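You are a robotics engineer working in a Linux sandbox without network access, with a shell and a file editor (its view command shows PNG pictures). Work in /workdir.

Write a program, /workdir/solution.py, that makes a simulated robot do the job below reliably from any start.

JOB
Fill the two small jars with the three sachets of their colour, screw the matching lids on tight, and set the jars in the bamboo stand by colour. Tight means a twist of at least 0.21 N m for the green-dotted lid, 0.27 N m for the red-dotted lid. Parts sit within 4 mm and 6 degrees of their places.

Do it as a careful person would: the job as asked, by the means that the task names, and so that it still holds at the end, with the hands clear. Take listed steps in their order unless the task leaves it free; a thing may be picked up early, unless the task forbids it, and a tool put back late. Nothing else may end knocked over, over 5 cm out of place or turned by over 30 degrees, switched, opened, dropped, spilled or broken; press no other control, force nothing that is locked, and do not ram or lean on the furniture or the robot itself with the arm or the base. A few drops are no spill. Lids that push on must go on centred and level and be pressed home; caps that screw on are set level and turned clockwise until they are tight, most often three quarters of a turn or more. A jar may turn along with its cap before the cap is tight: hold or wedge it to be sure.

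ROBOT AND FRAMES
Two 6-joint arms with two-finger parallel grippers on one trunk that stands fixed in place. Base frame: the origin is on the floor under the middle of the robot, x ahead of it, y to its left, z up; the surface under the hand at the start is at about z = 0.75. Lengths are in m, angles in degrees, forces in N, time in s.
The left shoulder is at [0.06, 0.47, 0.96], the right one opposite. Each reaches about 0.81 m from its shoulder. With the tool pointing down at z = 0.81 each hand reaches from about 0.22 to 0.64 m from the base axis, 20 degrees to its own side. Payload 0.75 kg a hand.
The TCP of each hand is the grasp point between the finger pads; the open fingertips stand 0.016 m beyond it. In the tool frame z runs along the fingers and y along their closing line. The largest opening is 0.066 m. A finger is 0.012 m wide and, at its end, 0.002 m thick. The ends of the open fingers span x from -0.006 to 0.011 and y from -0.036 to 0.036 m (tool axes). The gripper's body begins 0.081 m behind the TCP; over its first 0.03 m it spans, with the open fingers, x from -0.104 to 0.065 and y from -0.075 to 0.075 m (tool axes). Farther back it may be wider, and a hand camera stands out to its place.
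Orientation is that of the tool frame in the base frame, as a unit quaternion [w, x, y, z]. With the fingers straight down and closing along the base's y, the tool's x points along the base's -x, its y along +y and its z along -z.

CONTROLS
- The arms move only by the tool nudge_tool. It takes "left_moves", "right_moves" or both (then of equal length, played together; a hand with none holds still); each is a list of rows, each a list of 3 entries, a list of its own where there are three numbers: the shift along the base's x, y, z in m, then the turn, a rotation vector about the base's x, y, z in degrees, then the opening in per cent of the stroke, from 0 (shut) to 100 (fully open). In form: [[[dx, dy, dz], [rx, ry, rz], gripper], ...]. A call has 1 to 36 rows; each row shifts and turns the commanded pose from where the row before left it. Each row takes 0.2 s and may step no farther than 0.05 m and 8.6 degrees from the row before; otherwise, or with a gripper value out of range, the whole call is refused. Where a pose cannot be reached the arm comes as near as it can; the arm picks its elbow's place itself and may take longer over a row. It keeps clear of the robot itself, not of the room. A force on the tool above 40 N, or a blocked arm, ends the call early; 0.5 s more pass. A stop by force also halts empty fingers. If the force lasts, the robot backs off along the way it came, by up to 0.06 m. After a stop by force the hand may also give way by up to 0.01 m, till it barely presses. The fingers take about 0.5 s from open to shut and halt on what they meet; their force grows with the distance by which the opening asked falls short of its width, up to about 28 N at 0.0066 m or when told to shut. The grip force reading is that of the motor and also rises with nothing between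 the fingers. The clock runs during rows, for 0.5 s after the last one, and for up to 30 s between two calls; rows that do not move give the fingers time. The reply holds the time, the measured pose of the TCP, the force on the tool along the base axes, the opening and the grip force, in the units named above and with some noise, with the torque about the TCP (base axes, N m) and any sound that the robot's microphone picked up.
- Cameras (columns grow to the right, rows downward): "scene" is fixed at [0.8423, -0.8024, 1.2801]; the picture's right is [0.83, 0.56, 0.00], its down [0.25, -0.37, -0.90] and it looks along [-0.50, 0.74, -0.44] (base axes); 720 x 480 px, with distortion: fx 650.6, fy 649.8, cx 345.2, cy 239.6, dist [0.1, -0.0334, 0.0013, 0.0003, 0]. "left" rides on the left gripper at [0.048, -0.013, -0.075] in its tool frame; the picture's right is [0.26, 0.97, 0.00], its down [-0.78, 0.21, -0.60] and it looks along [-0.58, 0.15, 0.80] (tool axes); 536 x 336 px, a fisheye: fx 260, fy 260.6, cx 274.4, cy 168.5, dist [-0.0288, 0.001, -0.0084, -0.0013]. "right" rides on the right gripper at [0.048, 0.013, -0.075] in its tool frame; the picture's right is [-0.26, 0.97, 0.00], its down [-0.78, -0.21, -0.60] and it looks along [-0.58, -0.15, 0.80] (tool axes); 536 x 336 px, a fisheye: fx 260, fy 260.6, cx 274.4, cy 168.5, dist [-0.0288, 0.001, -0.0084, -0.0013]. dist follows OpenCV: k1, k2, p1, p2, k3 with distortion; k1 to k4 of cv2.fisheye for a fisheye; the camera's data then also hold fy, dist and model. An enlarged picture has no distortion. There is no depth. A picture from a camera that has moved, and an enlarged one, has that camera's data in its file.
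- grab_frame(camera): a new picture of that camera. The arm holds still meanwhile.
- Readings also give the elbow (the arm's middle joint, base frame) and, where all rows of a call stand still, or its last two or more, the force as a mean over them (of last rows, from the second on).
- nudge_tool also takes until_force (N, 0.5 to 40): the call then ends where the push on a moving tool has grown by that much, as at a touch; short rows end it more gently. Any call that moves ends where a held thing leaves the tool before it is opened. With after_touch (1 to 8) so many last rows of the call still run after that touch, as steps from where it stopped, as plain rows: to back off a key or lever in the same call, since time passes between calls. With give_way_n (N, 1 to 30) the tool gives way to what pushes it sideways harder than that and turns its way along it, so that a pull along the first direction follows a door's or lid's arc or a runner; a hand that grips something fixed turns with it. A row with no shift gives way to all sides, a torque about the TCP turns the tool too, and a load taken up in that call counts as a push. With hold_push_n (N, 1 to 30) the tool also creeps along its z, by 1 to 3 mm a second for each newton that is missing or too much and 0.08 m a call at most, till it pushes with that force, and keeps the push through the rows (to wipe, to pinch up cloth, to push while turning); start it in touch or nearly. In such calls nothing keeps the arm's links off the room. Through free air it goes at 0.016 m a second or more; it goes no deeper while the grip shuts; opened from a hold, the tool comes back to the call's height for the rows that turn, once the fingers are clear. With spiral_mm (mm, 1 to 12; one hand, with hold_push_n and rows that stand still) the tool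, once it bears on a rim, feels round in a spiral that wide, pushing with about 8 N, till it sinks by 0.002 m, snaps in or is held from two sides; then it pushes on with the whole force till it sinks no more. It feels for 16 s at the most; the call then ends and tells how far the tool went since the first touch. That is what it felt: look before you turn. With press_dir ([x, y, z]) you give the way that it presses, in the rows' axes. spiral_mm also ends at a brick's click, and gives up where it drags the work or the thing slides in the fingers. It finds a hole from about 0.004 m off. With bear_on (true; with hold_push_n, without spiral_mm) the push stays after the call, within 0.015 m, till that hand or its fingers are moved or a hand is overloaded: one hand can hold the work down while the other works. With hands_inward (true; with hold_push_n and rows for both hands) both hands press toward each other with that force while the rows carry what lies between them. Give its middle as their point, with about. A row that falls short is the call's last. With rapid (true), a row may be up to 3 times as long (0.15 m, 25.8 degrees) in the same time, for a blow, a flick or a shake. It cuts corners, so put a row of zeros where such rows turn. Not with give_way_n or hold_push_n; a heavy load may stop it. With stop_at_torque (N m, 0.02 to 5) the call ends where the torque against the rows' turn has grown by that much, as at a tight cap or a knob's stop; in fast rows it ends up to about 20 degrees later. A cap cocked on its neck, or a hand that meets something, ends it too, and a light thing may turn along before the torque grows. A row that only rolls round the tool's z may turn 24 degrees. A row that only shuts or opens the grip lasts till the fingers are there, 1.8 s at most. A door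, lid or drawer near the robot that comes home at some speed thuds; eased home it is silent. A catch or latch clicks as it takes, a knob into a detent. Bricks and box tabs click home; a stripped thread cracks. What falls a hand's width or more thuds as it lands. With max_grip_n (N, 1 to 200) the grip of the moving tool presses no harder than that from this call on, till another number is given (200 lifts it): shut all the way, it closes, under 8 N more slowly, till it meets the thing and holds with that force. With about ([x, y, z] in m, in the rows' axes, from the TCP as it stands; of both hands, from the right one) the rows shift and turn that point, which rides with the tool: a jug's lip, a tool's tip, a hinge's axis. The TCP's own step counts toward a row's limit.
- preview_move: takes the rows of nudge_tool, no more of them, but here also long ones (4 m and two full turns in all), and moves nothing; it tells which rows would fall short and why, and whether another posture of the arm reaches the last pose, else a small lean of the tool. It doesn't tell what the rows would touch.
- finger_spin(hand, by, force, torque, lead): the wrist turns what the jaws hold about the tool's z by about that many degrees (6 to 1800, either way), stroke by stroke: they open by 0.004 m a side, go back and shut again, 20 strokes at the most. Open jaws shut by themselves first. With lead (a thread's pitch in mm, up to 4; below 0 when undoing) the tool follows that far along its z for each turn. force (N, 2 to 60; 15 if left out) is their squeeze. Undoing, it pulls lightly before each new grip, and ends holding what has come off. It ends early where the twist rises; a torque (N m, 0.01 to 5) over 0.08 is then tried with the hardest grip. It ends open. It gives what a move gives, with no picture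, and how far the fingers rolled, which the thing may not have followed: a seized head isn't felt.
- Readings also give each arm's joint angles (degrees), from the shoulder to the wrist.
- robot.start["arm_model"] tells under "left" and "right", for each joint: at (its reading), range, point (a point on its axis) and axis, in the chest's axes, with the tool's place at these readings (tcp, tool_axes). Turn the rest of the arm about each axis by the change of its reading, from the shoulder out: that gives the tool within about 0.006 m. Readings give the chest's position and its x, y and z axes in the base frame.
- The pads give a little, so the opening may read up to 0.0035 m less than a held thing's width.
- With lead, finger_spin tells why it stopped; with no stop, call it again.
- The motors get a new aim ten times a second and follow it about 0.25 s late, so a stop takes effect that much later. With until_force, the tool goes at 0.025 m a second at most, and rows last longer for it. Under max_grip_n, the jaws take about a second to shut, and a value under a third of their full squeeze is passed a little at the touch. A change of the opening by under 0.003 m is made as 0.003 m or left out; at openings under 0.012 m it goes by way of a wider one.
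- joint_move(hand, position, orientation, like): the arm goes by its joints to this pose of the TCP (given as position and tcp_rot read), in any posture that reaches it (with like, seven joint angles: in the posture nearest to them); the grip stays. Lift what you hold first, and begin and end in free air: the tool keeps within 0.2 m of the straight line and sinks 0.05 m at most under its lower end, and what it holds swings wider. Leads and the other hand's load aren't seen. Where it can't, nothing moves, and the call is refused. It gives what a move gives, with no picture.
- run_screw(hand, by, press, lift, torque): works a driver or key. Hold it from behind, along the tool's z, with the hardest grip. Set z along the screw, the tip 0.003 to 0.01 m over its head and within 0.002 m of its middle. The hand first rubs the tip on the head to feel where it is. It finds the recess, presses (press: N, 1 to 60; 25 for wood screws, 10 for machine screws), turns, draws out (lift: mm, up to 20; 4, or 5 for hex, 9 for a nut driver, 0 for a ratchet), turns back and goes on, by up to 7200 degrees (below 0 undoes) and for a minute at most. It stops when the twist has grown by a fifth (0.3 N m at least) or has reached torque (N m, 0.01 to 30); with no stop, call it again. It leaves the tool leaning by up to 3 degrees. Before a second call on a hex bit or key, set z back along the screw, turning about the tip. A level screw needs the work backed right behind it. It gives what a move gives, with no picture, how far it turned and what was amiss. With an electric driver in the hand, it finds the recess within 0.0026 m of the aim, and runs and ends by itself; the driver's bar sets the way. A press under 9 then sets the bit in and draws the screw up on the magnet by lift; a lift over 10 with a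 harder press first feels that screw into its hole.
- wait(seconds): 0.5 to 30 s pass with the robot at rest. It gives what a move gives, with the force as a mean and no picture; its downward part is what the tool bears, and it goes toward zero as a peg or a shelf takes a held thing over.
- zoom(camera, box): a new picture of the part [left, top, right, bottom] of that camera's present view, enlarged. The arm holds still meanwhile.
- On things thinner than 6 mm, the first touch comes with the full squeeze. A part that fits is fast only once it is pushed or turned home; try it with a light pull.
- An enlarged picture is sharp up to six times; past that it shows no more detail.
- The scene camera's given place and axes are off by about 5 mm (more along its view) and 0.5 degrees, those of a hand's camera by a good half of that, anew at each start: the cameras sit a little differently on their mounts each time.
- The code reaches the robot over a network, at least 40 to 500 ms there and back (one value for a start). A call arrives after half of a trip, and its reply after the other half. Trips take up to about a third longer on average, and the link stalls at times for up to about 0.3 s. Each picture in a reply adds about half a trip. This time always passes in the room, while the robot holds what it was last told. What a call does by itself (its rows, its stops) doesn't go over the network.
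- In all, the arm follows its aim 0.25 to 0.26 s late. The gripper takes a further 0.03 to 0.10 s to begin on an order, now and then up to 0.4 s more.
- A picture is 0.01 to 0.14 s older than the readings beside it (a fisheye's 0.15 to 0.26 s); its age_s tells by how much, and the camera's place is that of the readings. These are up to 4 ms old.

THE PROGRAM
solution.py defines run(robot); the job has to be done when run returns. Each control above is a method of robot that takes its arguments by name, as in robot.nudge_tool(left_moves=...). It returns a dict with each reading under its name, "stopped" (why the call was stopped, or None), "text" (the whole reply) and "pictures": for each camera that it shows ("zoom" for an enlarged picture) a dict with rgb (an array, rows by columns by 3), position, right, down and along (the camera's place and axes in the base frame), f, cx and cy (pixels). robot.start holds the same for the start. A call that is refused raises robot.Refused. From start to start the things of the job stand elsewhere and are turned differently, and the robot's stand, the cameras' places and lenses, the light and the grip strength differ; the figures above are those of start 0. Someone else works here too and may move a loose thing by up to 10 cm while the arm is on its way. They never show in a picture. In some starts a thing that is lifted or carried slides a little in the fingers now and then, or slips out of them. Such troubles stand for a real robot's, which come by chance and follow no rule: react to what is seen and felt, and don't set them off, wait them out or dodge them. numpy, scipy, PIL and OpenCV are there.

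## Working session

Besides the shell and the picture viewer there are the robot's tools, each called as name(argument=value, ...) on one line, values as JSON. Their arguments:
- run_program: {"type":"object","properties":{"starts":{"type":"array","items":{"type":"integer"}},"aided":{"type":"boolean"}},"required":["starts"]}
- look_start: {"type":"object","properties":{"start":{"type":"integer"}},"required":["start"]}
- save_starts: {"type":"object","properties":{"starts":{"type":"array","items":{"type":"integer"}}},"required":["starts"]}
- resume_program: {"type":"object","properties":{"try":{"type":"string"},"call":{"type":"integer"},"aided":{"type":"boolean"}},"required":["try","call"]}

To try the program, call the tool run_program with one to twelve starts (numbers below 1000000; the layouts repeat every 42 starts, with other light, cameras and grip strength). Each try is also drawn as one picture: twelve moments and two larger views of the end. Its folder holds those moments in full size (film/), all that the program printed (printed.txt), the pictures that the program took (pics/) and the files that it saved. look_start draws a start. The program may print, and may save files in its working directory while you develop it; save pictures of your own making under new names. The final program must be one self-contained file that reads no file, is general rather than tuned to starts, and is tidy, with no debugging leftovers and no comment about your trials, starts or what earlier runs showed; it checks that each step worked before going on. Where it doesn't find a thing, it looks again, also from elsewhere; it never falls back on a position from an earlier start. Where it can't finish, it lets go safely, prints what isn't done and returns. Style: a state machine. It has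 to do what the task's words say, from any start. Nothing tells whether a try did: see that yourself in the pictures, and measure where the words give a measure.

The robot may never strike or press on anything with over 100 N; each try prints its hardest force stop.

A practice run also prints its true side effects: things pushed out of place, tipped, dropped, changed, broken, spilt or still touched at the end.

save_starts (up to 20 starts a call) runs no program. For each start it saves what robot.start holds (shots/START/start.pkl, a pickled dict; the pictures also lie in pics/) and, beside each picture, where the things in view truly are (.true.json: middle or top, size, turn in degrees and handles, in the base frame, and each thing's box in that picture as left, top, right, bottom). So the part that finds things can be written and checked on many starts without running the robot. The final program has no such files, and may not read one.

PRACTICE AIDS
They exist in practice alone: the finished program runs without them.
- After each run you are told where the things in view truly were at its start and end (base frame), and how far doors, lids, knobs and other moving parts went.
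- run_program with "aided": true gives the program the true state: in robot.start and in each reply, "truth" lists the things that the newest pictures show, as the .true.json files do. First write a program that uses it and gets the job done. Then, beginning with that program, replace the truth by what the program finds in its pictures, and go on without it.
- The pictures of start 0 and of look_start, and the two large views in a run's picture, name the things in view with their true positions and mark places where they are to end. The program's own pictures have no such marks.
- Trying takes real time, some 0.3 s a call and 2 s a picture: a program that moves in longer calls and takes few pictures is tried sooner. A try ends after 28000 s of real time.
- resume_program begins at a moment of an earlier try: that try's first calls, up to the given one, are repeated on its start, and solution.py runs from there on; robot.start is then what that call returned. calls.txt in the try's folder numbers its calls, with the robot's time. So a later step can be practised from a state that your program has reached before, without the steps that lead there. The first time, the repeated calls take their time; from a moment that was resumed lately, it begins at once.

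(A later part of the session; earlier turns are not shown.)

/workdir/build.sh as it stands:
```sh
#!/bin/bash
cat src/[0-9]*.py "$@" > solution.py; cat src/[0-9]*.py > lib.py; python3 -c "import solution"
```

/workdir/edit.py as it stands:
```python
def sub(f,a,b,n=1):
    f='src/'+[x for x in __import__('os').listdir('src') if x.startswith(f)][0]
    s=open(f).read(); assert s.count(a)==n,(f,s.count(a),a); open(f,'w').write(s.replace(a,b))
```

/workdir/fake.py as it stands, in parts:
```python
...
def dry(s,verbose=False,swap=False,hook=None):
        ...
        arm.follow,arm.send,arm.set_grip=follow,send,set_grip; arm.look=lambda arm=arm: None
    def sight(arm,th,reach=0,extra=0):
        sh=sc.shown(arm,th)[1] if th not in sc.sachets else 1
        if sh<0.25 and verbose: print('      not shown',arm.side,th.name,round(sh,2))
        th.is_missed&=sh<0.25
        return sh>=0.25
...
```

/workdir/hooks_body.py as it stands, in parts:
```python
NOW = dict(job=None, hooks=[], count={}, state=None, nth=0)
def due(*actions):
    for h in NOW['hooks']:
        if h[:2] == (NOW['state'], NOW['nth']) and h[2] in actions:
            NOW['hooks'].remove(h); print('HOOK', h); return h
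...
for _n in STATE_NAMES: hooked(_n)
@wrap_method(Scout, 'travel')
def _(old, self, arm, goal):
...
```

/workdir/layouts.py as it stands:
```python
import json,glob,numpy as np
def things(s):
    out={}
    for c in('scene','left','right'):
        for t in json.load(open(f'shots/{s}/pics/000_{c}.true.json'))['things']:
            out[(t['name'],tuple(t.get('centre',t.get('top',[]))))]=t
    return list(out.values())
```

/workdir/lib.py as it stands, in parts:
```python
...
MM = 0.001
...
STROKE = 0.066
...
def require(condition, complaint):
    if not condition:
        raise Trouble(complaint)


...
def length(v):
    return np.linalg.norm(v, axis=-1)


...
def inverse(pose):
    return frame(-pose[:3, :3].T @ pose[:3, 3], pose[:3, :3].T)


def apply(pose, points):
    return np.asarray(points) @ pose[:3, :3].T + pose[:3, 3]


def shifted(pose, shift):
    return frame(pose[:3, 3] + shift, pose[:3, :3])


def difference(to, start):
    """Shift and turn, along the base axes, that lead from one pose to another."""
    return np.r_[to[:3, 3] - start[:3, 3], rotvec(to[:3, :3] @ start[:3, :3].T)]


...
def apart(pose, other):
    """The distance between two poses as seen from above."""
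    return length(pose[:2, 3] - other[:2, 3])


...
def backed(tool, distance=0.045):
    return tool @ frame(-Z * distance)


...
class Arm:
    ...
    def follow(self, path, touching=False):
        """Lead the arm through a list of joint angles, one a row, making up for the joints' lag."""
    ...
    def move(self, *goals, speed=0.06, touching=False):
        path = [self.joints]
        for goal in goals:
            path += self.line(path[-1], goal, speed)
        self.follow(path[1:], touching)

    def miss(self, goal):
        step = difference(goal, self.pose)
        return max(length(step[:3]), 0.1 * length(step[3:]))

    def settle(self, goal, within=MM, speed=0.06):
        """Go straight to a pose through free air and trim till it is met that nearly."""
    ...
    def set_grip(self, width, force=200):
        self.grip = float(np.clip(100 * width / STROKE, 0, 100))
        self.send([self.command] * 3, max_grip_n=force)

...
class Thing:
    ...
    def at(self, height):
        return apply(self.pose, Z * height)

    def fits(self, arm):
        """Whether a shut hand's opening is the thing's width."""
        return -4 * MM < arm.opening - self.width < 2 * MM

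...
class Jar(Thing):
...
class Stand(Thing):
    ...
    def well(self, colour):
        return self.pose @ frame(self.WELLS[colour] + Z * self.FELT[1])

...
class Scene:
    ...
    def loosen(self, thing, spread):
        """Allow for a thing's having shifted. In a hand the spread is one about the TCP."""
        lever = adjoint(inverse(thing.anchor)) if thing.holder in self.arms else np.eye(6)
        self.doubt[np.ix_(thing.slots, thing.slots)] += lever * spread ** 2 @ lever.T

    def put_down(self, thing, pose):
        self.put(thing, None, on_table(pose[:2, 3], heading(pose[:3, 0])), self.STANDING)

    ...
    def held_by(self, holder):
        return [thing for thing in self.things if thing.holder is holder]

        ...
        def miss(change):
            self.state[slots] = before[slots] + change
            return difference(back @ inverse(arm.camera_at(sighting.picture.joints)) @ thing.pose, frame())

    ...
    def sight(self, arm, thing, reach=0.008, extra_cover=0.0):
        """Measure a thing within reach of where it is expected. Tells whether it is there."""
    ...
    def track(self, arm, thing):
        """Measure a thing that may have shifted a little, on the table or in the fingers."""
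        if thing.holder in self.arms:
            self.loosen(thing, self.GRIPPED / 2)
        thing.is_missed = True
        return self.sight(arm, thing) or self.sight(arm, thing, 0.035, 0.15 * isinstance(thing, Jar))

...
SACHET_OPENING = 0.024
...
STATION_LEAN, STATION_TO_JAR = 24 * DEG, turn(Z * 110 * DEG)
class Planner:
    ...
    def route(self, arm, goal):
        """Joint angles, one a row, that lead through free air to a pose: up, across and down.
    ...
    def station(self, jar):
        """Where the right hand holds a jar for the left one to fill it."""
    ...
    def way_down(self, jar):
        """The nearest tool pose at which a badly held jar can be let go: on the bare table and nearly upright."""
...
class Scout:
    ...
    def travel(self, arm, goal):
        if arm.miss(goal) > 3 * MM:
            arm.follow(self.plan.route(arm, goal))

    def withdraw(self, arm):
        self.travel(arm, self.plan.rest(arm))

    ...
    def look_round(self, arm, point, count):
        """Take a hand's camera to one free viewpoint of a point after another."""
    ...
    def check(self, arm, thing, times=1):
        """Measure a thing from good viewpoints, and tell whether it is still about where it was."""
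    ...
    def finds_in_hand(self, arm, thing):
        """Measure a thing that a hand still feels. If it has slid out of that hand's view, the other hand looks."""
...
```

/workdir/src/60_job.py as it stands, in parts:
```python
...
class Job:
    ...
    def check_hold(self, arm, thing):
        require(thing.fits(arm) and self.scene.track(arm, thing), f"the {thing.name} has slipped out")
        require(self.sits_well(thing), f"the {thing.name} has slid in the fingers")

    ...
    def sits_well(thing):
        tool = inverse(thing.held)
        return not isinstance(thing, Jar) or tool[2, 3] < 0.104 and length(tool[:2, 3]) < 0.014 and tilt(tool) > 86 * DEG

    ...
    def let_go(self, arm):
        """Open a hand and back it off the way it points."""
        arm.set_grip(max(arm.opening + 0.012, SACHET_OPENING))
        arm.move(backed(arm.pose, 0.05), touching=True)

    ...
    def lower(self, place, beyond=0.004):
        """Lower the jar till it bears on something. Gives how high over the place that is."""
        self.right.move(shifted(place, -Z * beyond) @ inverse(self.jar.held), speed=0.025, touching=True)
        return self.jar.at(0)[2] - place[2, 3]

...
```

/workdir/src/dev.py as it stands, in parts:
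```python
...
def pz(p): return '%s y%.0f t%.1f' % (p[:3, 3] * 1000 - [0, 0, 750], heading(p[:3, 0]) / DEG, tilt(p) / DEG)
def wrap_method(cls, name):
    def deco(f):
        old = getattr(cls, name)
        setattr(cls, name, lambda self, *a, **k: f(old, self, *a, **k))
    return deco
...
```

View /workdir/tmp/m.png

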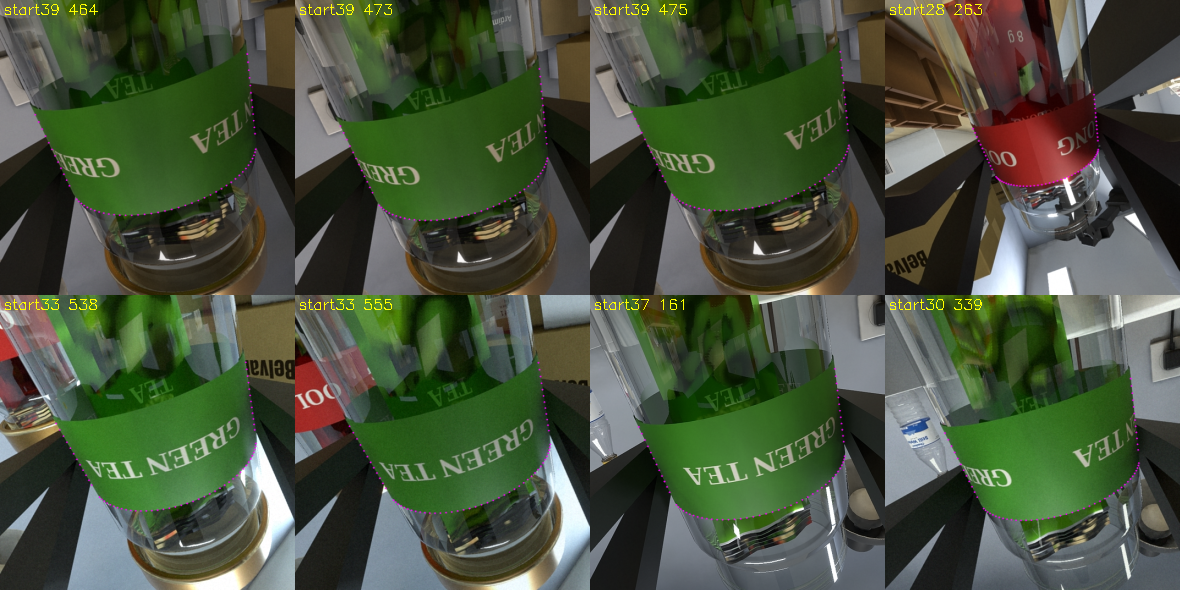

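```bash
cd /workdir && cat > tmp/e3.py <<'E'
from edit import sub
sub('40', "self.sight(arm, thing) or self.sight(arm, thing, 0.035, 0.15 * isinstance(thing, Jar))", "self.sight(arm, thing, extra_cover=0.1) or self.sight(arm, thing, 0.035)")
sub('60', '''    def let_go(self, arm):
        """Open a hand and back it off the way it points."""
        arm.set_grip(max(arm.opening + 0.012, SACHET_OPENING))
        arm.move(backed(arm.pose, 0.05), touching=True)

    def put_back(self, arm):
        """Set what a hand holds down where it was taken from, and let go."""
        for thing in self.scene.held_by(arm):
            tool = thing.taken_from @ inverse(thing.held)
            if arm.miss(tool) > 0.01:
                over = shifted(tool, Z * (0.055 if isinstance(thing, Sachet) else 0.02))
                self.scout.travel(arm, over)
                arm.settle(over, 1.5 * MM)
            arm.move(shifted(tool, -Z * 3 * MM), speed=0.03, touching=True)
            self.scene.put_down(thing, thing.pose)
        if arm.grip == 0:
            self.let_go(arm)
''', '''    def let_go(self, arm):
        """Open a shut hand and back it off the way it points."""
        if arm.grip == 0:
            arm.set_grip(STROKE if arm is self.right or arm.opening > SACHET_OPENING else SACHET_OPENING)
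            for thing in self.scene.held_by(arm):
                self.scene.put_down(thing, thing.pose)
            arm.move(backed(arm.pose, 0.05), touching=True)

    def put_back(self, arm):
        """Set down what a hand holds, a jar near by and other things where they were taken from, and let go."""
        for thing in self.scene.held_by(arm):
            tool = self.plan.way_down(thing) if isinstance(thing, Jar) else thing.taken_from @ inverse(thing.held)
            if apart(thing.pose, tool @ thing.held) > 0.008:
                over = shifted(tool, Z * (0.055 if isinstance(thing, Sachet) else 0.015))
                self.scout.travel(arm, over)
                arm.settle(over, 1.5 * MM)
            arm.move(shifted(tool, -Z * 3 * MM), speed=0.03, touching=True)
        self.let_go(arm)

    def carry(self, goal):
        """Take the jar to a pose in short legs, so that it isn't dragged far if it slides down."""
        right, jar, path = self.right, self.jar, None
        while path is None or path:
            held = jar.held
            path = path or self.plan.route(right, goal @ inverse(held))
            right.follow(path[:7])
            self.check_hold(right, jar)
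            path = path[7:] if length(difference(jar.held, held)[:3]) < 6 * MM else None
''')
sub('60', '''        station = self.plan.station(self.jar)
        self.scout.travel(self.right, station @ STATION_TO_JAR @ inverse(self.jar.held))
        self.check_hold(self.right, self.jar)
''', '''        self.carry(self.plan.station(self.jar) @ STATION_TO_JAR)
''')
sub('60', '''        self.scout.withdraw(self.left)
        require(jar.fits(right) and scene.track(right, jar), f"the {jar.name} has slipped out")
        place = None
''', '''        self.scout.withdraw(self.left)
        self.check_hold(right, jar)
        place = None
''')
sub('60', '''        self.lower(place)
        scene.put_down(jar, jar.pose)
        self.let_go(right)
''', '''        self.lower(place)
        self.let_go(right)
''')
sub('60', '''        self.scout.travel(right, shifted(tool, Z * (height + 0.01)))
        require(jar.fits(right) and self.scene.track(right, jar), f"the {jar.name} has slipped out")
''', '''        self.carry(shifted(place, Z * (height + 0.01)))
''')
sub('60', '''        for arm in scene.arms:
            is_held_well = False
            for thing in scene.held_by(arm):
                if abs(arm.opening / thing.width - 0.9) > 0.3:
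                    scene.put_down(thing, thing.pose)
                    thing.is_missed = True
                else:
                    is_held_well = thing is self.sachet or self.scout.finds_in_hand(arm, thing) and self.sits_well(thing)
            if not (is_held_well and self.is_surveyed):
                self.put_back(arm)
''', '''        for arm in (self.right, self.left):
            is_held_well = False
            for thing in scene.held_by(arm):
                if arm.opening < 0.4 * thing.width:
                    scene.put_down(thing, thing.pose)
                    thing.is_missed = True
                elif thing is self.sachet or self.scout.finds_in_hand(arm, thing):
                    is_held_well = thing.fits(arm) and self.sits_well(thing) and self.is_surveyed
            if not is_held_well:
                self.put_back(arm)
            elif isinstance(thing, Lid):
                self.scout.withdraw(arm)
''')
sub('60', '''        for arm, step in itertools.product(self.scene.arms, (self.put_back, self.scout.withdraw)):
''', '''        steps = self.put_back, self.put_back, self.let_go, self.scout.withdraw
        for step, arm in itertools.product(steps, (self.right, self.left)):
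''')
sub('60', '''        for jar in self.jars:
            scene.loosen(jar, scene.STANDING / 20)
            if not (self.scout.check(self.right, scene.lids[jar.colour])
                    and apart(jar.pose, scene.stand.well(jar.colour)) < 6 * MM):
                scene.put_down(jar, jar.pose)
''', '''        for jar in self.jars:
            if not self.scout.check(self.right, scene.lids[jar.colour]):
                scene.put_down(jar, jar.pose)
''')
E
PYTHONPATH=. python3 tmp/e3.py; grep -n "def inspect" -A16 src/60_job.py
```

```text
400:    def inspect(self):
401-        """A last look at both jars."""
402-        scene = self.scene
403-        self.scout.withdraw(self.left)
404-        for jar in self.jars:
405-            if not self.scout.check(self.right, scene.lids[jar.colour]):
406-                scene.put_down(jar, jar.pose)
407-                raise Trouble(f"the {jar.name} has left its well")
408-        return None
409-
410-    def recover(self):
411-        """See what the hands still hold. After several troubles put it down and calibrate the arms anew."""
412-        scene = self.scene
413-        self.is_surveyed &= self.troubles % 5 > 0
414-        for sachet in scene.held_by(self.left):
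415-            if Jar.body.distance(apply(inverse(self.jar.pose), sachet.at(0.006))) < 0:
416-                if not sachet.fits(self.left):
```

```bash
cd /workdir && cat > tmp/e4.py <<'E'
from edit import sub
sub('60', '''        """A last look at both jars."""
        scene = self.scene
        self.scout.withdraw(self.left)
        for jar in self.jars:
            if not self.scout.check(self.right, scene.lids[jar.colour]):
                scene.put_down(jar, jar.pose)
''', '''        """A last look at both lids, which shows whether their jars stand upright in the wells."""
        scene = self.scene
        self.scout.withdraw(self.left)
        scene.loosen(scene.stand, scene.STANDING / 2)
        for jar in self.jars:
            lid = scene.lids[jar.colour]
            is_seen = any(scene.track(self.right, lid) for _ in self.scout.look_round(self.right, lid.at(0), 3))
            if not is_seen or length(lid.at(-Jar.LID_HOME) - scene.stand.well(jar.colour)[:3, 3]) > 0.008:
                scene.put_down(jar, jar.pose)
''')
sub('60', '''        if not scene.held_by(self.right):
            for thing in scene.loose:
                thing.is_missed = not thing.holder
''', '''        if not scene.held_by(self.right):
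            for thing in scene.loose:
                thing.is_missed = not thing.holder
''')
E
PYTHONPATH=. python3 tmp/e4.py; ./build.sh && cat allfake.sh && python3 fake.py - 4 5 28 2>&1 | cut -c1-220; grep -h -A8 "^#[0-9]* inspect" runs/025_start3[0-3]/out.txt | sed 's/  */ /g' | cut -c1-160 | grep -v "^cpu\|finish"
```

```text
export OMP_NUM_THREADS=1; python3 fake.py $1 $(seq 0 2 38) > tmp/f0.txt 2>&1 & python3 fake.py $1 $(seq 1 2 39) > tmp/f1.txt 2>&1; wait
cat tmp/f0.txt tmp/f1.txt | sort -n | sed 's/tak. put. //; s/tak. put. //; s/tak. put. sta/S/g; s/tak\(.\) put./mv\1/g' | cut -c1-170
Traceback (most recent call last):
  File "/workdir/fake.py", line 81, in <module>
    for s in sys.argv[2:]: dry(int(s),'v' in sys.argv[1],'s' in sys.argv[1])
                           ~~~^^^^^^^^^^^^^^^^^^^^^^^^^^^^^^^^^^^^^^^^^^^^^^
  File "/workdir/fake.py", line 70, in dry
    try: nx=st()
            ~~^^
  File "/workdir/lib.py", line 1682, in take_jar
    self.reach_round(right, jar, tool)
    ~~~~~~~~~~~~~~~~^^^^^^^^^^^^^^^^^^
  File "/workdir/lib.py", line 1549, in reach_round
    require(self.scene.track(arm, thing), f"the {thing.name} isn't where it was")
            ~~~~~~~~~~~~~~~~^^^^^^^^^^^^
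  File "/workdir/lib.py", line 983, in track
    return self.sight(arm, thing, extra_cover=0.1) or self.sight(arm, thing, 0.035)
           ~~~~~~~~~~^^^^^^^^^^^^^^^^^^^^^^^^^^^^^
TypeError: dry.<locals>.sight() got an unexpected keyword argument 'extra_cover'
#739 inspect red jar t 1265 open 66.0 66.0
 #743 sight r green-dotted lid OK cov 1.00 odd 0.5 saw [ 0.1 0.9 -0.2] now [ 538.6 -140.3 127.6] y27 t0.4 ERR [-1.5 0.8 1.6] tilt 0/0.4
 #745 sight r red-dotted lid OK cov 1.00 odd 0.7 saw [-0.9 0. -0.5] now [ 444.6 -156.6 127.5] y46 t0.5 ERR [-1.5 1.5 1.5] tilt 0/0.5
--
#537 inspect green jar t 1017 open 66.1 66.1
 #541 sight r green-dotted lid OK cov 1.00 odd 0.6 saw [ 1. -0.9 -0.2] now [ 427.3 -142.8 127.3] y56 t0.1 ERR [ 1.3 -3.8 1.3] tilt 0/0.1
 #543 sight r red-dotted lid OK cov 1.00 odd 0.2 saw [ 0.2 -0. 0. ] now [400.6 -51.6 127.5] y100 t0.1 ERR [ 2.6 -4.5 1.5] tilt 0/0.1
--
#529 inspect red jar t 935 open 66.0 66.0
 #533 sight r green-dotted lid OK cov 1.00 odd 0.8 saw [ 0.3 -1.1 -0.8] now [ 549.9 -122.2 127.2] y21 t0.2 ERR [ 3.8 -0.2 1.2] tilt 0/0.2
 #535 sight r red-dotted lid OK cov 1.00 odd 0.9 saw [ 0.8 -1.5 0.3] now [ 545. -216.5 127.7] y21 t0.3 ERR [ 3. -0.5 1.7] tilt 0/0.3
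--
#559 inspect green jar t 1044 open 66.0 66.0
 #563 sight r green-dotted lid OK cov 1.00 odd 1.4 saw [ 0.9 -0.8 -1.7] now [ 536.9 -104.7 127.2] y44 t0.1 ERR [1.9 2.3 1.2] tilt 0/0.1
 #565 sight r red-dotted lid OK cov 1.00 odd 0.8 saw [ 1. -0.2 1.1] now [ 629.9 -116.5 127.9] y25 t0.2 ERR [1.9 3.4 1.9] tilt 0/0.2
```

```bash
cd /workdir && cat > tmp/e5.py <<'E'
from edit import sub
sub('60', "length(lid.at(-Jar.LID_HOME) - scene.stand.well(jar.colour)[:3, 3]) > 0.008", "length(lid.at(0) - apply(scene.stand.well(jar.colour), Z * Jar.LID_HOME)) > 0.006")
E
PYTHONPATH=. python3 tmp/e5.py; sed -i 's/def sight(arm,th,reach=0,extra=0)/def sight(arm,th,reach=0,extra_cover=0)/' fake.py; ./build.sh && timeout 570 python3 fake.py - 4 5 28 2>&1 | cut -c1-220
python3 mkhooks.py 3:put_jar:1:slip:0.01,4:stand_jar:1:slip:0.95,5:stand_jar:2:slip:0.6,6:put_jar:3:slip:0.5,7:present_jar:2:slip:0.3,10:put_jar:2:slip:0.5,11:stand_jar:1:slip:0.3,12:present_jar:1:slip:0.9; cat mkhooks.py
```

```text
4 done takG putG takR putR steR takR putR takG putG steG takR putR staR takG putG staG cpu 31 slowest 7.7 sim 703 carry 2.8 hi 0.00 {}
5 done takG putG takR putR steR takR putR takG putG steG takG putG staG takR putR staR cpu 19 slowest 2.5 sim 716 carry 2.8 hi 0.00 {}
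28 done takG putG takR putR steR takR putR takG putG steG takG putG staG takR putR staR cpu 58 slowest 10.6 sim 738 carry 3.5 hi 0.90 {}
"""python3 mkhooks.py "start:state:nth:action[:arg],..." ...  -> src/hooks.py (dev only)"""
import sys,pickle,numpy as np
H={}
for a in sys.argv[1:]:
    for h in a.split(','):
        s,st,n,act,*arg=h.split(':'); S=pickle.load(open(f'shots/{s}/start.pkl','rb'))
        key=int(np.asarray(S['pictures']['scene']['rgb'],np.int64).sum())
        H.setdefault(int(s),[[float(x) for x in S['pictures']['scene']['position']],[]])[1].append((st,int(n),act,arg))
open('src/hooks.py','w').write('HOOKS = %r\n'%H+open('hooks_body.py').read())
```

```bash
cd /workdir && python3 - <<'E'
s=open('hooks_body.py').read()
i=s.index("@wrap_method(Scout, 'travel')")
s=s[:i]+'''@wrap_method(Planner, 'route')
def _(old, self, arm, goal):
    path = old(self, arm, goal)
    h = self.scene.held_by(arm) and due('drop', 'slip')
    if h: NOW['at'] = path[max(1, int(len(path) * float(h[3][0]))) - 1], h, self.scene.held_by(arm)[0]
    return path
@wrap_method(Arm, 'follow')
def _(old, self, path, *a, **k):
    if NOW.get('at'):
        q, h, thing = NOW['at']
        for i, row in enumerate(path):
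            if row is q:
                NOW['at'] = None; old(self, path[:i + 1], *a, **k); print('   DROP at', pz(thing.pose))
                self.set_grip(thing.width + 0.003 if h[2] == 'slip' else STROKE if thing.width > 0.02 else 0.02); self.set_grip(0, thing.grip_force)
                path = path[i + 1:]; break
    if path: old(self, path, *a, **k)
'''
open('hooks_body.py','w').write(s)
E
python3 mkhooks.py 3:put_jar:1:slip:0.01,4:stand_jar:1:slip:0.95,5:stand_jar:2:slip:0.6,6:put_jar:3:slip:0.5,7:present_jar:2:slip:0.3,10:put_jar:2:slip:0.5,11:stand_jar:1:slip:0.3,12:present_jar:1:slip:0.9 && ./build.sh src/dev.py src/hooks.py
```

```text
(no output)
```

run_program(starts=[3,4,5,6,7,10,11,12], aided=true)

```text
start 3: the program ran to its end; ended at 1090 s after 550 calls; force stops 0; side effects: none; picture: runs/030_start3/film.png
truly, at the start (base frame, m): bamboo jar stand middle [0.516, -0.186, 0.762], turned 25.0 degrees; small jar middle [0.476, -0.421, 0.817], turned 59.0 degrees; slim tea sachet middle [0.346, 0.13, 0.816], turned -101.0 degrees; slim tea sachet middle [0.326, 0.02, 0.816], turned -101.0 degrees; slim tea sachet middle [0.379, 0.067, 0.816], turned -101.0 degrees; small jar middle [0.433, -0.318, 0.817], turned -67.0 degrees; slim tea sachet middle [0.336, 0.075, 0.816], turned -101.0 degrees; slim tea sachet middle [0.39, 0.122, 0.816], turned -101.0 degrees; slim tea sachet middle [0.369, 0.012, 0.816], turned -101.0 degrees; green-dotted lid middle [0.326, -0.311, 0.758], turned -81.0 degrees; red-dotted lid middle [0.327, -0.447, 0.758], turned -78.0 degrees; sachet rack middle [0.358, 0.071, 0.775], turned -101.0 degrees; kitchen scale tare button middle [0.557, -0.01, 0.769], slid to -0.0 (shut 0.0, open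 0.002); kitchen scale middle [0.64, 0.05, 0.759], turned -87.0 degrees; cereal bowl middle [0.63, -0.38, 0.784], turned -90.0 degrees
truly, at the end (base frame, m): bamboo jar stand middle [0.516, -0.186, 0.762], turned 25.0 degrees; small jar middle [0.474, -0.207, 0.822], turned 54.0 degrees; slim tea sachet middle [0.487, -0.208, 0.82], turned -92.0 degrees; slim tea sachet middle [0.467, -0.207, 0.82], turned -93.0 degrees; slim tea sachet middle [0.478, -0.206, 0.82], turned -93.0 degrees; small jar middle [0.559, -0.167, 0.822], turned -65.0 degrees; slim tea sachet middle [0.565, -0.167, 0.82], turned -55.0 degrees; slim tea sachet middle [0.569, -0.16, 0.82], turned -55.0 degrees; slim tea sachet middle [0.558, -0.17, 0.82], turned -56.0 degrees; green-dotted lid middle [0.474, -0.207, 0.884], turned 73.0 degrees; red-dotted lid middle [0.559, -0.167, 0.884], turned 93.0 degrees; sachet rack middle [0.358, 0.071, 0.775], turned -101.0 degrees
truly, parts that move: kitchen scale tare button slides from 0 (shut) to 2 (open) mm: -0 at the start, -0 to -0 on the way, -0 at the end; top desk pedestal drawer slides from 0 (shut) to 455 (open) mm: 0 at the start, 0 to 0 on the way, 0 at the end; printer print button slides from 0 (shut) to 2 (open) mm: -0 at the start, -0 to -0 on the way, -0 at the end
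troubles 1 left 0 0 0

start 4: the program ran to its end; ended at 1090 s after 586 calls; force stops 0; side effects: none; picture: runs/030_start4/film.png
truly, at the start (base frame, m): bamboo jar stand middle [0.397, -0.088, 0.762], turned 28.0 degrees; small jar middle [0.427, -0.328, 0.817], turned -71.0 degrees; slim tea sachet middle [0.374, 0.177, 0.816], turned -97.0 degrees; slim tea sachet middle [0.36, 0.066, 0.816], turned -97.0 degrees; slim tea sachet middle [0.411, 0.116, 0.816], turned -97.0 degrees; small jar middle [0.473, -0.22, 0.817], turned 3.0 degrees; slim tea sachet middle [0.367, 0.122, 0.816], turned -97.0 degrees; slim tea sachet middle [0.418, 0.172, 0.816], turned -97.0 degrees; slim tea sachet middle [0.403, 0.061, 0.816], turned -97.0 degrees; green-dotted lid middle [0.339, -0.216, 0.758], turned -85.0 degrees; red-dotted lid middle [0.345, -0.315, 0.758], turned -90.0 degrees; sachet rack middle [0.389, 0.119, 0.775], turned -97.0 degrees; kitchen scale tare button middle [0.557, 0.09, 0.769], slid to -0.0 (shut 0.0, open 0.002); cereal bowl middle [0.63, -0.28, 0.784], turned -90.0 degrees; kitchen scale middle [0.64, 0.15, 0.759], turned -87.0 degrees
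truly, at the end (base frame, m): bamboo jar stand middle [0.395, -0.087, 0.762], turned 29.0 degrees; small jar middle [0.353, -0.11, 0.822], turned -54.0 degrees; slim tea sachet middle [0.36, -0.103, 0.82], turned -43.0 degrees; slim tea sachet middle [0.348, -0.114, 0.82], turned -43.0 degrees; slim tea sachet middle [0.357, -0.111, 0.82], turned -43.0 degrees; small jar middle [0.438, -0.064, 0.822], turned 90.0 degrees; slim tea sachet middle [0.442, -0.062, 0.82], turned 0.0 degrees; slim tea sachet middle [0.435, -0.054, 0.82], turned 3.0 degrees; slim tea sachet middle [0.435, -0.07, 0.82], turned 1.0 degrees; green-dotted lid middle [0.353, -0.11, 0.884], turned 57.0 degrees; red-dotted lid middle [0.438, -0.064, 0.884], turned 110.0 degrees; sachet rack middle [0.389, 0.119, 0.775], turned -97.0 degrees
truly, parts that move: kitchen scale tare button slides from 0 (shut) to 2 (open) mm: -0 at the start, -0 to -0 on the way, -0 at the end; top desk pedestal drawer slides from 0 (shut) to 455 (open) mm: 0 at the start, 0 to 0 on the way, 0 at the end
troubles 1 left 0 0 0

start 5: the program ran to its end; ended at 1083 s after 613 calls; force stops 0; side effects: none; picture: runs/030_start5/film.png
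truly, at the start (base frame, m): bamboo jar stand middle [0.5, 0.017, 0.762], turned 175.0 degrees; small jar middle [0.531, -0.272, 0.817], turned -44.0 degrees; slim tea sachet middle [0.497, 0.237, 0.816], turned -90.0 degrees; slim tea sachet middle [0.497, 0.125, 0.816], turned -90.0 degrees; slim tea sachet middle [0.541, 0.182, 0.816], turned -90.0 degrees; small jar middle [0.59, -0.158, 0.817], turned -19.0 degrees; slim tea sachet middle [0.497, 0.181, 0.816], turned -90.0 degrees; slim tea sachet middle [0.541, 0.238, 0.816], turned -90.0 degrees; slim tea sachet middle [0.541, 0.126, 0.816], turned -90.0 degrees; green-dotted lid middle [0.499, -0.103, 0.758], turned -108.0 degrees; red-dotted lid middle [0.445, -0.265, 0.758], turned -90.0 degrees; sachet rack middle [0.519, 0.181, 0.775], turned -90.0 degrees; kitchen scale tare button middle [0.657, 0.14, 0.769], slid to -0.0 (shut 0.0, open 0.002); kitchen scale middle [0.74, 0.2, 0.759], turned -87.0 degrees
truly, at the end (base frame, m): bamboo jar stand middle [0.499, 0.017, 0.762], turned 175.0 degrees; small jar middle [0.547, 0.013, 0.822], turned -45.0 degrees; slim tea sachet middle [0.557, 0.021, 0.82], turned -50.0 degrees; slim tea sachet middle [0.547, 0.009, 0.82], turned -53.0 degrees; slim tea sachet middle [0.553, 0.013, 0.82], turned -53.0 degrees; small jar middle [0.454, 0.021, 0.822], turned 20.0 degrees; slim tea sachet middle [0.454, 0.022, 0.82], turned -36.0 degrees; slim tea sachet middle [0.459, 0.028, 0.82], turned -36.0 degrees; slim tea sachet middle [0.447, 0.011, 0.82], turned -36.0 degrees; green-dotted lid middle [0.547, 0.013, 0.884], turned 82.0 degrees; red-dotted lid middle [0.454, 0.021, 0.884], turned 100.0 degrees; sachet rack middle [0.519, 0.181, 0.775], turned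 -90.0 degrees
truly, parts that move: kitchen scale tare button slides from 0 (shut) to 2 (open) mm: -0 at the start, -0 to -0 on the way, -0 at the end; top desk pedestal drawer slides from 0 (shut) to 455 (open) mm: 0 at the start, 0 to 0 on the way, 0 at the end; dial turns from 0 (shut) to 355 (open) degrees: 0 at the start, 0 to 0 on the way, 0 at the end
troubles 1 left 0 0 0

start 6: the program ran to its end; ended at 1028 s after 577 calls; force stops 0; side effects: none; picture: runs/030_start6/film.png
truly, at the start (base frame, m): bamboo jar stand middle [0.486, -0.221, 0.762], turned 42.0 degrees; small jar middle [0.399, -0.495, 0.817], turned -141.0 degrees; slim tea sachet middle [0.334, 0.084, 0.816], turned -106.0 degrees; slim tea sachet middle [0.304, -0.024, 0.816], turned -106.0 degrees; slim tea sachet middle [0.361, 0.018, 0.816], turned -106.0 degrees; small jar middle [0.41, -0.363, 0.817], turned 99.0 degrees; slim tea sachet middle [0.319, 0.03, 0.816], turned -106.0 degrees; slim tea sachet middle [0.377, 0.072, 0.816], turned -106.0 degrees; slim tea sachet middle [0.346, -0.036, 0.816], turned -106.0 degrees; green-dotted lid middle [0.289, -0.329, 0.758], turned -101.0 degrees; red-dotted lid middle [0.293, -0.489, 0.758], turned -72.0 degrees; sachet rack middle [0.34, 0.024, 0.775], turned -106.0 degrees; kitchen scale tare button middle [0.507, -0.059, 0.769], slid to -0.0 (shut 0.0, open 0.002); cereal bowl middle [0.58, -0.43, 0.784], turned -90.0 degrees; kitchen scale middle [0.59, 0.0, 0.759], turned -87.0 degrees; big white box middle [0.591, 0.315, 0.827], turned -92.0 degrees
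truly, at the end (base frame, m): bamboo jar stand middle [0.486, -0.221, 0.762], turned 42.0 degrees; small jar middle [0.451, -0.253, 0.822], turned -159.0 degrees; slim tea sachet middle [0.46, -0.247, 0.82], turned -64.0 degrees; slim tea sachet middle [0.447, -0.258, 0.82], turned -67.0 degrees; slim tea sachet middle [0.454, -0.253, 0.82], turned -64.0 degrees; small jar middle [0.522, -0.189, 0.822], turned 95.0 degrees; slim tea sachet middle [0.525, -0.192, 0.82], turned -68.0 degrees; slim tea sachet middle [0.532, -0.182, 0.82], turned -54.0 degrees; slim tea sachet middle [0.518, -0.193, 0.82], turned -68.0 degrees; green-dotted lid middle [0.451, -0.253, 0.884], turned 17.0 degrees; red-dotted lid middle [0.522, -0.189, 0.884], turned 99.0 degrees; sachet rack middle [0.341, 0.024, 0.775], turned -106.0 degrees; big white box middle [0.591, 0.315, 0.827], turned -92.0 degrees; cereal bowl middle [0.58, -0.43, 0.784], turned -90.0 degrees; kitchen scale tare button middle [0.507, -0.059, 0.769], slid to -0.0 (shut 0.0, open 0.002)
truly, parts that move: kitchen scale tare button slides from 0 (shut) to 2 (open) mm: -0 at the start, -0 to -0 on the way, -0 at the end; controller grip button slides from 0 (shut) to 3 (open) mm: -0 at the start, -0 to -0 on the way, -0 at the end; printer lid turns from 0 (shut) to 100 (open) degrees: -0 at the start, -0 to -0 on the way, -0 at the end; printer print button slides from 0 (shut) to 2 (open) mm: -0 at the start, -0 to -0 on the way, -0 at the end; printer power button slides from 0 (shut) to 2 (open) mm: -0 at the start, -0 to -0 on the way, -0 at the end
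troubles 1 left 0 0 0

start 7: the program ran to its end; ended at 1221 s after 898 calls; force stops 0; side effects: none; picture: runs/030_start7/film.png
truly, at the start (base frame, m): bamboo jar stand middle [0.563, -0.069, 0.762], turned -19.0 degrees; small jar middle [0.556, -0.323, 0.817], turned 14.0 degrees; slim tea sachet middle [0.373, 0.115, 0.816], turned -101.0 degrees; slim tea sachet middle [0.353, 0.004, 0.816], turned -101.0 degrees; slim tea sachet middle [0.406, 0.051, 0.816], turned -101.0 degrees; small jar middle [0.556, -0.192, 0.817], turned -86.0 degrees; slim tea sachet middle [0.363, 0.059, 0.816], turned -101.0 degrees; slim tea sachet middle [0.417, 0.106, 0.816], turned -101.0 degrees; slim tea sachet middle [0.396, -0.004, 0.816], turned -101.0 degrees; green-dotted lid middle [0.395, -0.211, 0.758], turned -91.0 degrees; red-dotted lid middle [0.388, -0.297, 0.758], turned -94.0 degrees; sachet rack middle [0.385, 0.055, 0.775], turned -101.0 degrees; kitchen scale tare button middle [0.607, 0.09, 0.769], slid to -0.0 (shut 0.0, open 0.002); kitchen scale middle [0.69, 0.15, 0.759], turned -87.0 degrees
truly, at the end (base frame, m): bamboo jar stand middle [0.563, -0.069, 0.762], turned -19.0 degrees; small jar middle [0.554, -0.37, 0.817], turned 1.0 degrees; slim tea sachet middle [0.563, -0.372, 0.815], turned -101.0 degrees; slim tea sachet middle [0.547, -0.369, 0.815], turned -101.0 degrees; slim tea sachet middle [0.556, -0.369, 0.815], turned -101.0 degrees; small jar middle [0.34, -0.163, 0.779], turned -33.0 degrees; slim tea sachet middle [0.363, 0.059, 0.816], turned -101.0 degrees; slim tea sachet middle [0.417, 0.106, 0.816], turned -101.0 degrees; slim tea sachet middle [0.396, -0.004, 0.816], turned -101.0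 degrees; green-dotted lid middle [0.418, -0.23, 0.758], turned -90.0 degrees; red-dotted lid middle [0.388, -0.297, 0.758], turned -94.0 degrees; sachet rack middle [0.385, 0.055, 0.775], turned -101.0 degrees
truly, parts that move: kitchen scale tare button slides from 0 (shut) to 2 (open) mm: -0 at the start, -0 to -0 on the way, -0 at the end; top desk pedestal drawer slides from 0 (shut) to 455 (open) mm: 0 at the start, 0 to 0 on the way, 0 at the end
troubles 14 left 1 2 2

start 10: the program ran to its end; ended at 976 s after 547 calls; force stops 0; side effects: none; picture: runs/030_start10/film.png
truly, at the start (base frame, m): bamboo jar stand middle [0.603, -0.085, 0.762], turned 56.0 degrees; small jar middle [0.489, -0.351, 0.817], turned -165.0 degrees; slim tea sachet middle [0.442, 0.23, 0.816], turned -96.0 degrees; slim tea sachet middle [0.429, 0.118, 0.816], turned -96.0 degrees; slim tea sachet middle [0.479, 0.169, 0.816], turned -96.0 degrees; small jar middle [0.447, -0.248, 0.817], turned 177.0 degrees; slim tea sachet middle [0.435, 0.174, 0.816], turned -96.0 degrees; slim tea sachet middle [0.486, 0.225, 0.816], turned -96.0 degrees; slim tea sachet middle [0.473, 0.113, 0.816], turned -96.0 degrees; green-dotted lid middle [0.37, -0.22, 0.758], turned -86.0 degrees; red-dotted lid middle [0.378, -0.324, 0.758], turned -76.0 degrees; sachet rack middle [0.457, 0.172, 0.775], turned -96.0 degrees; kitchen scale tare button middle [0.607, 0.09, 0.769], slid to -0.0 (shut 0.0, open 0.002)
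truly, at the end (base frame, m): bamboo jar stand middle [0.603, -0.085, 0.762], turned 56.0 degrees; small jar middle [0.578, -0.125, 0.822], turned -162.0 degrees; slim tea sachet middle [0.586, -0.118, 0.82], turned -54.0 degrees; slim tea sachet middle [0.571, -0.129, 0.82], turned -76.0 degrees; slim tea sachet middle [0.578, -0.129, 0.82], turned -76.0 degrees; small jar middle [0.63, -0.047, 0.822], turned 136.0 degrees; slim tea sachet middle [0.626, -0.048, 0.82], turned -102.0 degrees; slim tea sachet middle [0.64, -0.048, 0.82], turned -100.0 degrees; slim tea sachet middle [0.619, -0.044, 0.82], turned -104.0 degrees; green-dotted lid middle [0.578, -0.125, 0.884], turned 44.0 degrees; red-dotted lid middle [0.63, -0.047, 0.884], turned 48.0 degrees; sachet rack middle [0.458, 0.171, 0.775], turned -96.0 degrees
truly, parts that move: kitchen scale tare button slides from 0 (shut) to 2 (open) mm: -0 at the start, -0 to -0 on the way, -0 at the end; top desk pedestal drawer slides from 0 (shut) to 455 (open) mm: 0 at the start, 0 to 0 on the way, 0 at the end; printer print button slides from 0 (shut) to 2 (open) mm: -0 at the start, -0 to -0 on the way, -0 at the end
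troubles 1 left 0 0 0

start 11: the program ran to its end; ended at 1169 s after 604 calls; force stops 0; side effects: none; picture: runs/030_start11/film.png
truly, at the start (base frame, m): bamboo jar stand middle [0.447, -0.108, 0.762], turned -42.0 degrees; small jar middle [0.49, -0.377, 0.817], turned -135.0 degrees; slim tea sachet middle [0.34, 0.191, 0.816], turned -79.0 degrees; slim tea sachet middle [0.361, 0.081, 0.816], turned -79.0 degrees; slim tea sachet middle [0.393, 0.144, 0.816], turned -79.0 degrees; small jar middle [0.493, -0.265, 0.817], turned -156.0 degrees; slim tea sachet middle [0.35, 0.136, 0.816], turned -79.0 degrees; slim tea sachet middle [0.383, 0.199, 0.816], turned -79.0 degrees; slim tea sachet middle [0.404, 0.089, 0.816], turned -79.0 degrees; green-dotted lid middle [0.307, -0.281, 0.758], turned -73.0 degrees; red-dotted lid middle [0.376, -0.379, 0.758], turned -83.0 degrees; sachet rack middle [0.372, 0.14, 0.775], turned -79.0 degrees; kitchen scale tare button middle [0.557, 0.041, 0.769], slid to -0.0 (shut 0.0, open 0.002); kitchen scale middle [0.64, 0.1, 0.759], turned -87.0 degrees
truly, at the end (base frame, m): bamboo jar stand middle [0.478, -0.084, 0.762], turned -58.0 degrees; small jar middle [0.455, -0.043, 0.822], turned -83.0 degrees; slim tea sachet middle [0.461, -0.038, 0.82], turned -50.0 degrees; slim tea sachet middle [0.445, -0.051, 0.82], turned -49.0 degrees; slim tea sachet middle [0.454, -0.041, 0.82], turned -50.0 degrees; small jar middle [0.505, -0.124, 0.822], turned -163.0 degrees; slim tea sachet middle [0.508, -0.127, 0.82], turned -85.0 degrees; slim tea sachet middle [0.515, -0.123, 0.82], turned -85.0 degrees; slim tea sachet middle [0.5, -0.124, 0.82], turned -85.0 degrees; green-dotted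 lid middle [0.455, -0.043, 0.884], turned 74.0 degrees; red-dotted lid middle [0.505, -0.124, 0.884], turned 48.0 degrees; sachet rack middle [0.372, 0.14, 0.775], turned -79.0 degrees
truly, parts that move: kitchen scale tare button slides from 0 (shut) to 2 (open) mm: -0 at the start, -0 to -0 on the way, -0 at the end; top desk pedestal drawer slides from 0 (shut) to 455 (open) mm: 0 at the start, 0 to 0 on the way, 0 at the end
troubles 1 left 0 0 0

start 12: the program ran to its end; ended at 1012 s after 625 calls; force stops 0; side effects: none; picture: runs/030_start12/film.png
truly, at the start (base frame, m): bamboo jar stand middle [0.455, -0.105, 0.762], turned 158.0 degrees; small jar middle [0.511, -0.402, 0.817], turned -91.0 degrees; slim tea sachet middle [0.356, 0.175, 0.816], turned -66.0 degrees; slim tea sachet middle [0.401, 0.072, 0.816], turned -66.0 degrees; slim tea sachet middle [0.419, 0.141, 0.816], turned -66.0 degrees; small jar middle [0.529, -0.283, 0.817], turned 56.0 degrees; slim tea sachet middle [0.379, 0.124, 0.816], turned -66.0 degrees; slim tea sachet middle [0.396, 0.193, 0.816], turned -66.0 degrees; slim tea sachet middle [0.441, 0.09, 0.816], turned -66.0 degrees; green-dotted lid middle [0.408, -0.289, 0.758], turned -91.0 degrees; red-dotted lid middle [0.41, -0.396, 0.758], turned -83.0 degrees; sachet rack middle [0.399, 0.133, 0.775], turned -66.0 degrees; kitchen scale tare button middle [0.607, 0.04, 0.769], slid to -0.0 (shut 0.0, open 0.002)
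truly, at the end (base frame, m): bamboo jar stand middle [0.456, -0.106, 0.762], turned 158.0 degrees; small jar middle [0.499, -0.122, 0.822], turned -39.0 degrees; slim tea sachet middle [0.508, -0.114, 0.82], turned -53.0 degrees; slim tea sachet middle [0.498, -0.127, 0.82], turned -53.0 degrees; slim tea sachet middle [0.503, -0.12, 0.82], turned -53.0 degrees; small jar middle [0.411, -0.088, 0.822], turned 104.0 degrees; slim tea sachet middle [0.413, -0.086, 0.82], turned -56.0 degrees; slim tea sachet middle [0.419, -0.082, 0.82], turned -56.0 degrees; slim tea sachet middle [0.407, -0.091, 0.82], turned -56.0 degrees; green-dotted lid middle [0.499, -0.122, 0.884], turned 33.0 degrees; red-dotted lid middle [0.411, -0.088, 0.884], turned 100.0 degrees; sachet rack middle [0.399, 0.133, 0.775], turned -66.0 degrees
truly, parts that move: kitchen scale tare button slides from 0 (shut) to 2 (open) mm: -0 at the start, -0 to -0 on the way, -0 at the end; top desk pedestal drawer slides from 0 (shut) to 455 (open) mm: 0 at the start, 0 to 0 on the way, 0 at the end
troubles 1 left 0 0 0
```

```bash
cd /workdir && n=$(grep -n DROP runs/030_start7/out.txt | cut -d: -f1); sed -n "$((n-3)),$((n+30))p" runs/030_start7/out.txt | grep -v "slim tea\|TRUE bamb\|TRUE sachet" | sed 's/  */ /g' | cut -c1-160; n=$(grep -n DROP runs/030_start11/out.txt | cut -d: -f1); sed -n "$((n-3)),$((n+24))p" runs/030_start11/out.txt | grep -v "slim tea\|lid \[\|TRUE sachet" | sed 's/  */ /g' | cut -c1-160
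```

```text
#195 choose_step red jar t 326 open 19.8 56.5
#195 present_jar red jar t 326 open 19.8 56.5
HOOK ('present_jar', 2, 'slip', ['0.3'])
 DROP at [ 470. -158.5 29. ] y56 t0.6
present_jar: the red jar has slipped out
 TRUE small jar [ 554. -370. 67.] 1.0 0
 TRUE small jar [ 429. -169. 75.] -64.0 25
 TRUE green-dotted lid [ 395. -211. 8.] -91.0 0
 TRUE red-dotted lid [ 388. -297. 8.] -94.0 0
#200 recover red jar t 334 open 19.8 46.4
 #202 sight l red jar NO cov 0.00 odd -1.0 saw [2.6 4.4 5.1] now [ 445.3 -146.4 -0.9] y60 t0.4 ERR [16.5 23. -8.9] tilt 25/0.4
 #203 sight l red jar NO cov 0.31 odd -1.0 saw [-15.3 0.5 32.2] now [ 445.3 -146.4 -0.9] y60 t0.4 ERR [16.5 23. -8.9] tilt 25/0.4
 #205 sight l red jar NO cov 0.00 odd -1.0 saw [0.3 0.5 0.6] now [ 445.6 -146.2 -0.7] y60 t0.4 ERR [16.7 23.2 -8.7] tilt 25/0.4
 #206 sight l red jar OK cov 0.41 odd 4.4 saw [-27.3 -40.7 14.7] now [ 423. -186.2 5.6] y60 t6.4 ERR [ -2.6 -10.5 -2.8] tilt 25/6.4
 #208 settle r 1 calls [-1.1 0.4 -0.7] [ 0. 0.1 -0.1] q [ 37. 31. 129. -20. -65. 4.]
 #209 touch r [ 0. -1.1 1.2] [ 0.3 0. -0.2] F [-2.2, -3.5, -0.7]
 #211 touch r [ 2.2 -2.6 2.5] [ 0.6 -0. -0.4] F [-0.7, -2.4, 0.3]
#211 find_again red jar t 355 open 19.8 65.6
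 #216 sight r green-dotted lid OK cov 1.00 odd 1.2 saw [ 23.5 -18.6 0.8] now [ 419. -234. 0.1] y-0 t0.0 ERR [ 1. -4. 0.1] tilt 0/0.0
 #217 sight r red-dotted lid OK cov 1.00 odd 0.8 saw [ 0. -0.2 -0.2] now [ 388.4 -301.2 -0.1] y-1 t0.0 ERR [ 0.4 -4.2 -0.1] tilt 0/0.0
 #218 sight r green jar OK cov 0.80 odd 0.3 saw [-0.4 0.3 0.2] now [ 553.6 -375.4 -0.1] y11 t0.0 ERR [-0.4 -5.4 -0.1] tilt 0/0.0
 #219 sight r red jar NO cov 0.00 odd -1.0 saw [-17. -8.6 0. ] now [ 382.9 -145.8 0. ] y59 t0.0 ERR [42.9 17.2 38. ] tilt 90/0.0
 #220 sight r rack OK cov 1.00 odd 1.9 saw [ 1.3 3.1 -2. ] now [386.7 50.9 -0.2] y-101 t0.0 ERR [ 1.7 -4.1 -0.2] tilt 0/0.0
 #221 sight r stand NO cov 0.00 odd -1.0 saw [1.2 1.2 0. ] now [563.6 -72.1 0. ] y-14 t0.0 ERR [ 0.6 -3.1 0. ] tilt 0/0.0
 #222 sight r stand NO cov 0.30 odd -1.0 saw [ 3. -1.1 -8.8] now [ 394. -194.2 0. ] y135 t0.0 ERR [-169. -125.2 0. ] tilt 0/0.0
 #227 sight r red jar NO cov 0.00 odd -1.0 saw [-16. -2.2 0. ] now [ 382.9 -145.8 0. ] y59 t0.0 ERR [42.9 17.2 38. ] tilt 90/0.0
 #496 sight r green jar OK cov 0.66 odd 0.5 saw [ 0.1 -0.1 -0.5] now [ 346. -133.1 21.3] y70 t1.4 ERR [ 3.9 -0.9 0.3] tilt 1/1.4
#496 stand_jar green jar t 939 open 66.1 57.0
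HOOK ('stand_jar', 1, 'slip', ['0.3'])
 DROP at [ 345.7 -133.2 48.9] y70 t1.4
 #501 sight r green jar NO cov 0.00 odd -1.0 saw [ 7.6 11. -6.6] now [412.3 -79.2 47. ] y55 t0.8 ERR [18.1 18.1 42. ] tilt 22/0.8
 #502 sight r green jar OK cov 0.73 odd 3.4 saw [-30.2 -39.4 -36.5] now [ 382.1 -118.6 10.6] y56 t22.6 ERR [ 3.1 -1.4 0.4] tilt 22/22.6
stand_jar: the green jar has slid in the fingers
 TRUE bamboo jar stand [464. -96. 12.] -51.0 0
 TRUE small jar [395. -97. 72.] -77.0 22
 TRUE small jar [ 524. -313. 67.] 170.0 0
#503 recover green jar t 947 open 66.1 57.4
 #504 sight r green jar OK cov 0.73 odd 0.3 saw [0.4 0. 0.2] now [ 382.4 -118.5 10.7] y56 t22.6 ERR [ 3.3 -1.3 0.6] tilt 22/22.6
 #506 settle r 1 calls [-0.4 0.3 -0.3] [-0.3 -0.2 -0. ] q [ 30. 38. 130. -48. -90. 12.]
 #507 touch r [1. 0.3 3.1] [ 0.5 -0. -0.1] F [-1.4, -0.3, -0.5]
 #509 touch r [0.7 0.5 0.4] [-0. -0. -0.1] F [0.3, -1.5, -3.9]
#509 find_again green jar t 962 open 66.1 66.1
 #513 sight r stand NO cov 0.00 odd -1.0 saw [ 2.4 -15.6 -0.8] now [ 450.3 -109. 0.1] y-42 t0.0 ERR [-27.7 -25. 0.1] tilt 0/0.0
 #514 sight r green jar OK cov 0.84 odd 0.7 saw [ -2.8 -10.1 1.3] now [ 340.7 -147.5 0. ] y81 t0.0 ERR [ 2.7 -0.5 0. ] tilt 0/0.0
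 #515 sight r red jar OK cov 0.91 odd 0.8 saw [-1.2 0.1 0.3] now [ 527. -313.8 0.1] y-2 t0.0 ERR [ 3. -0.8 0.1] tilt 0/0.0
```

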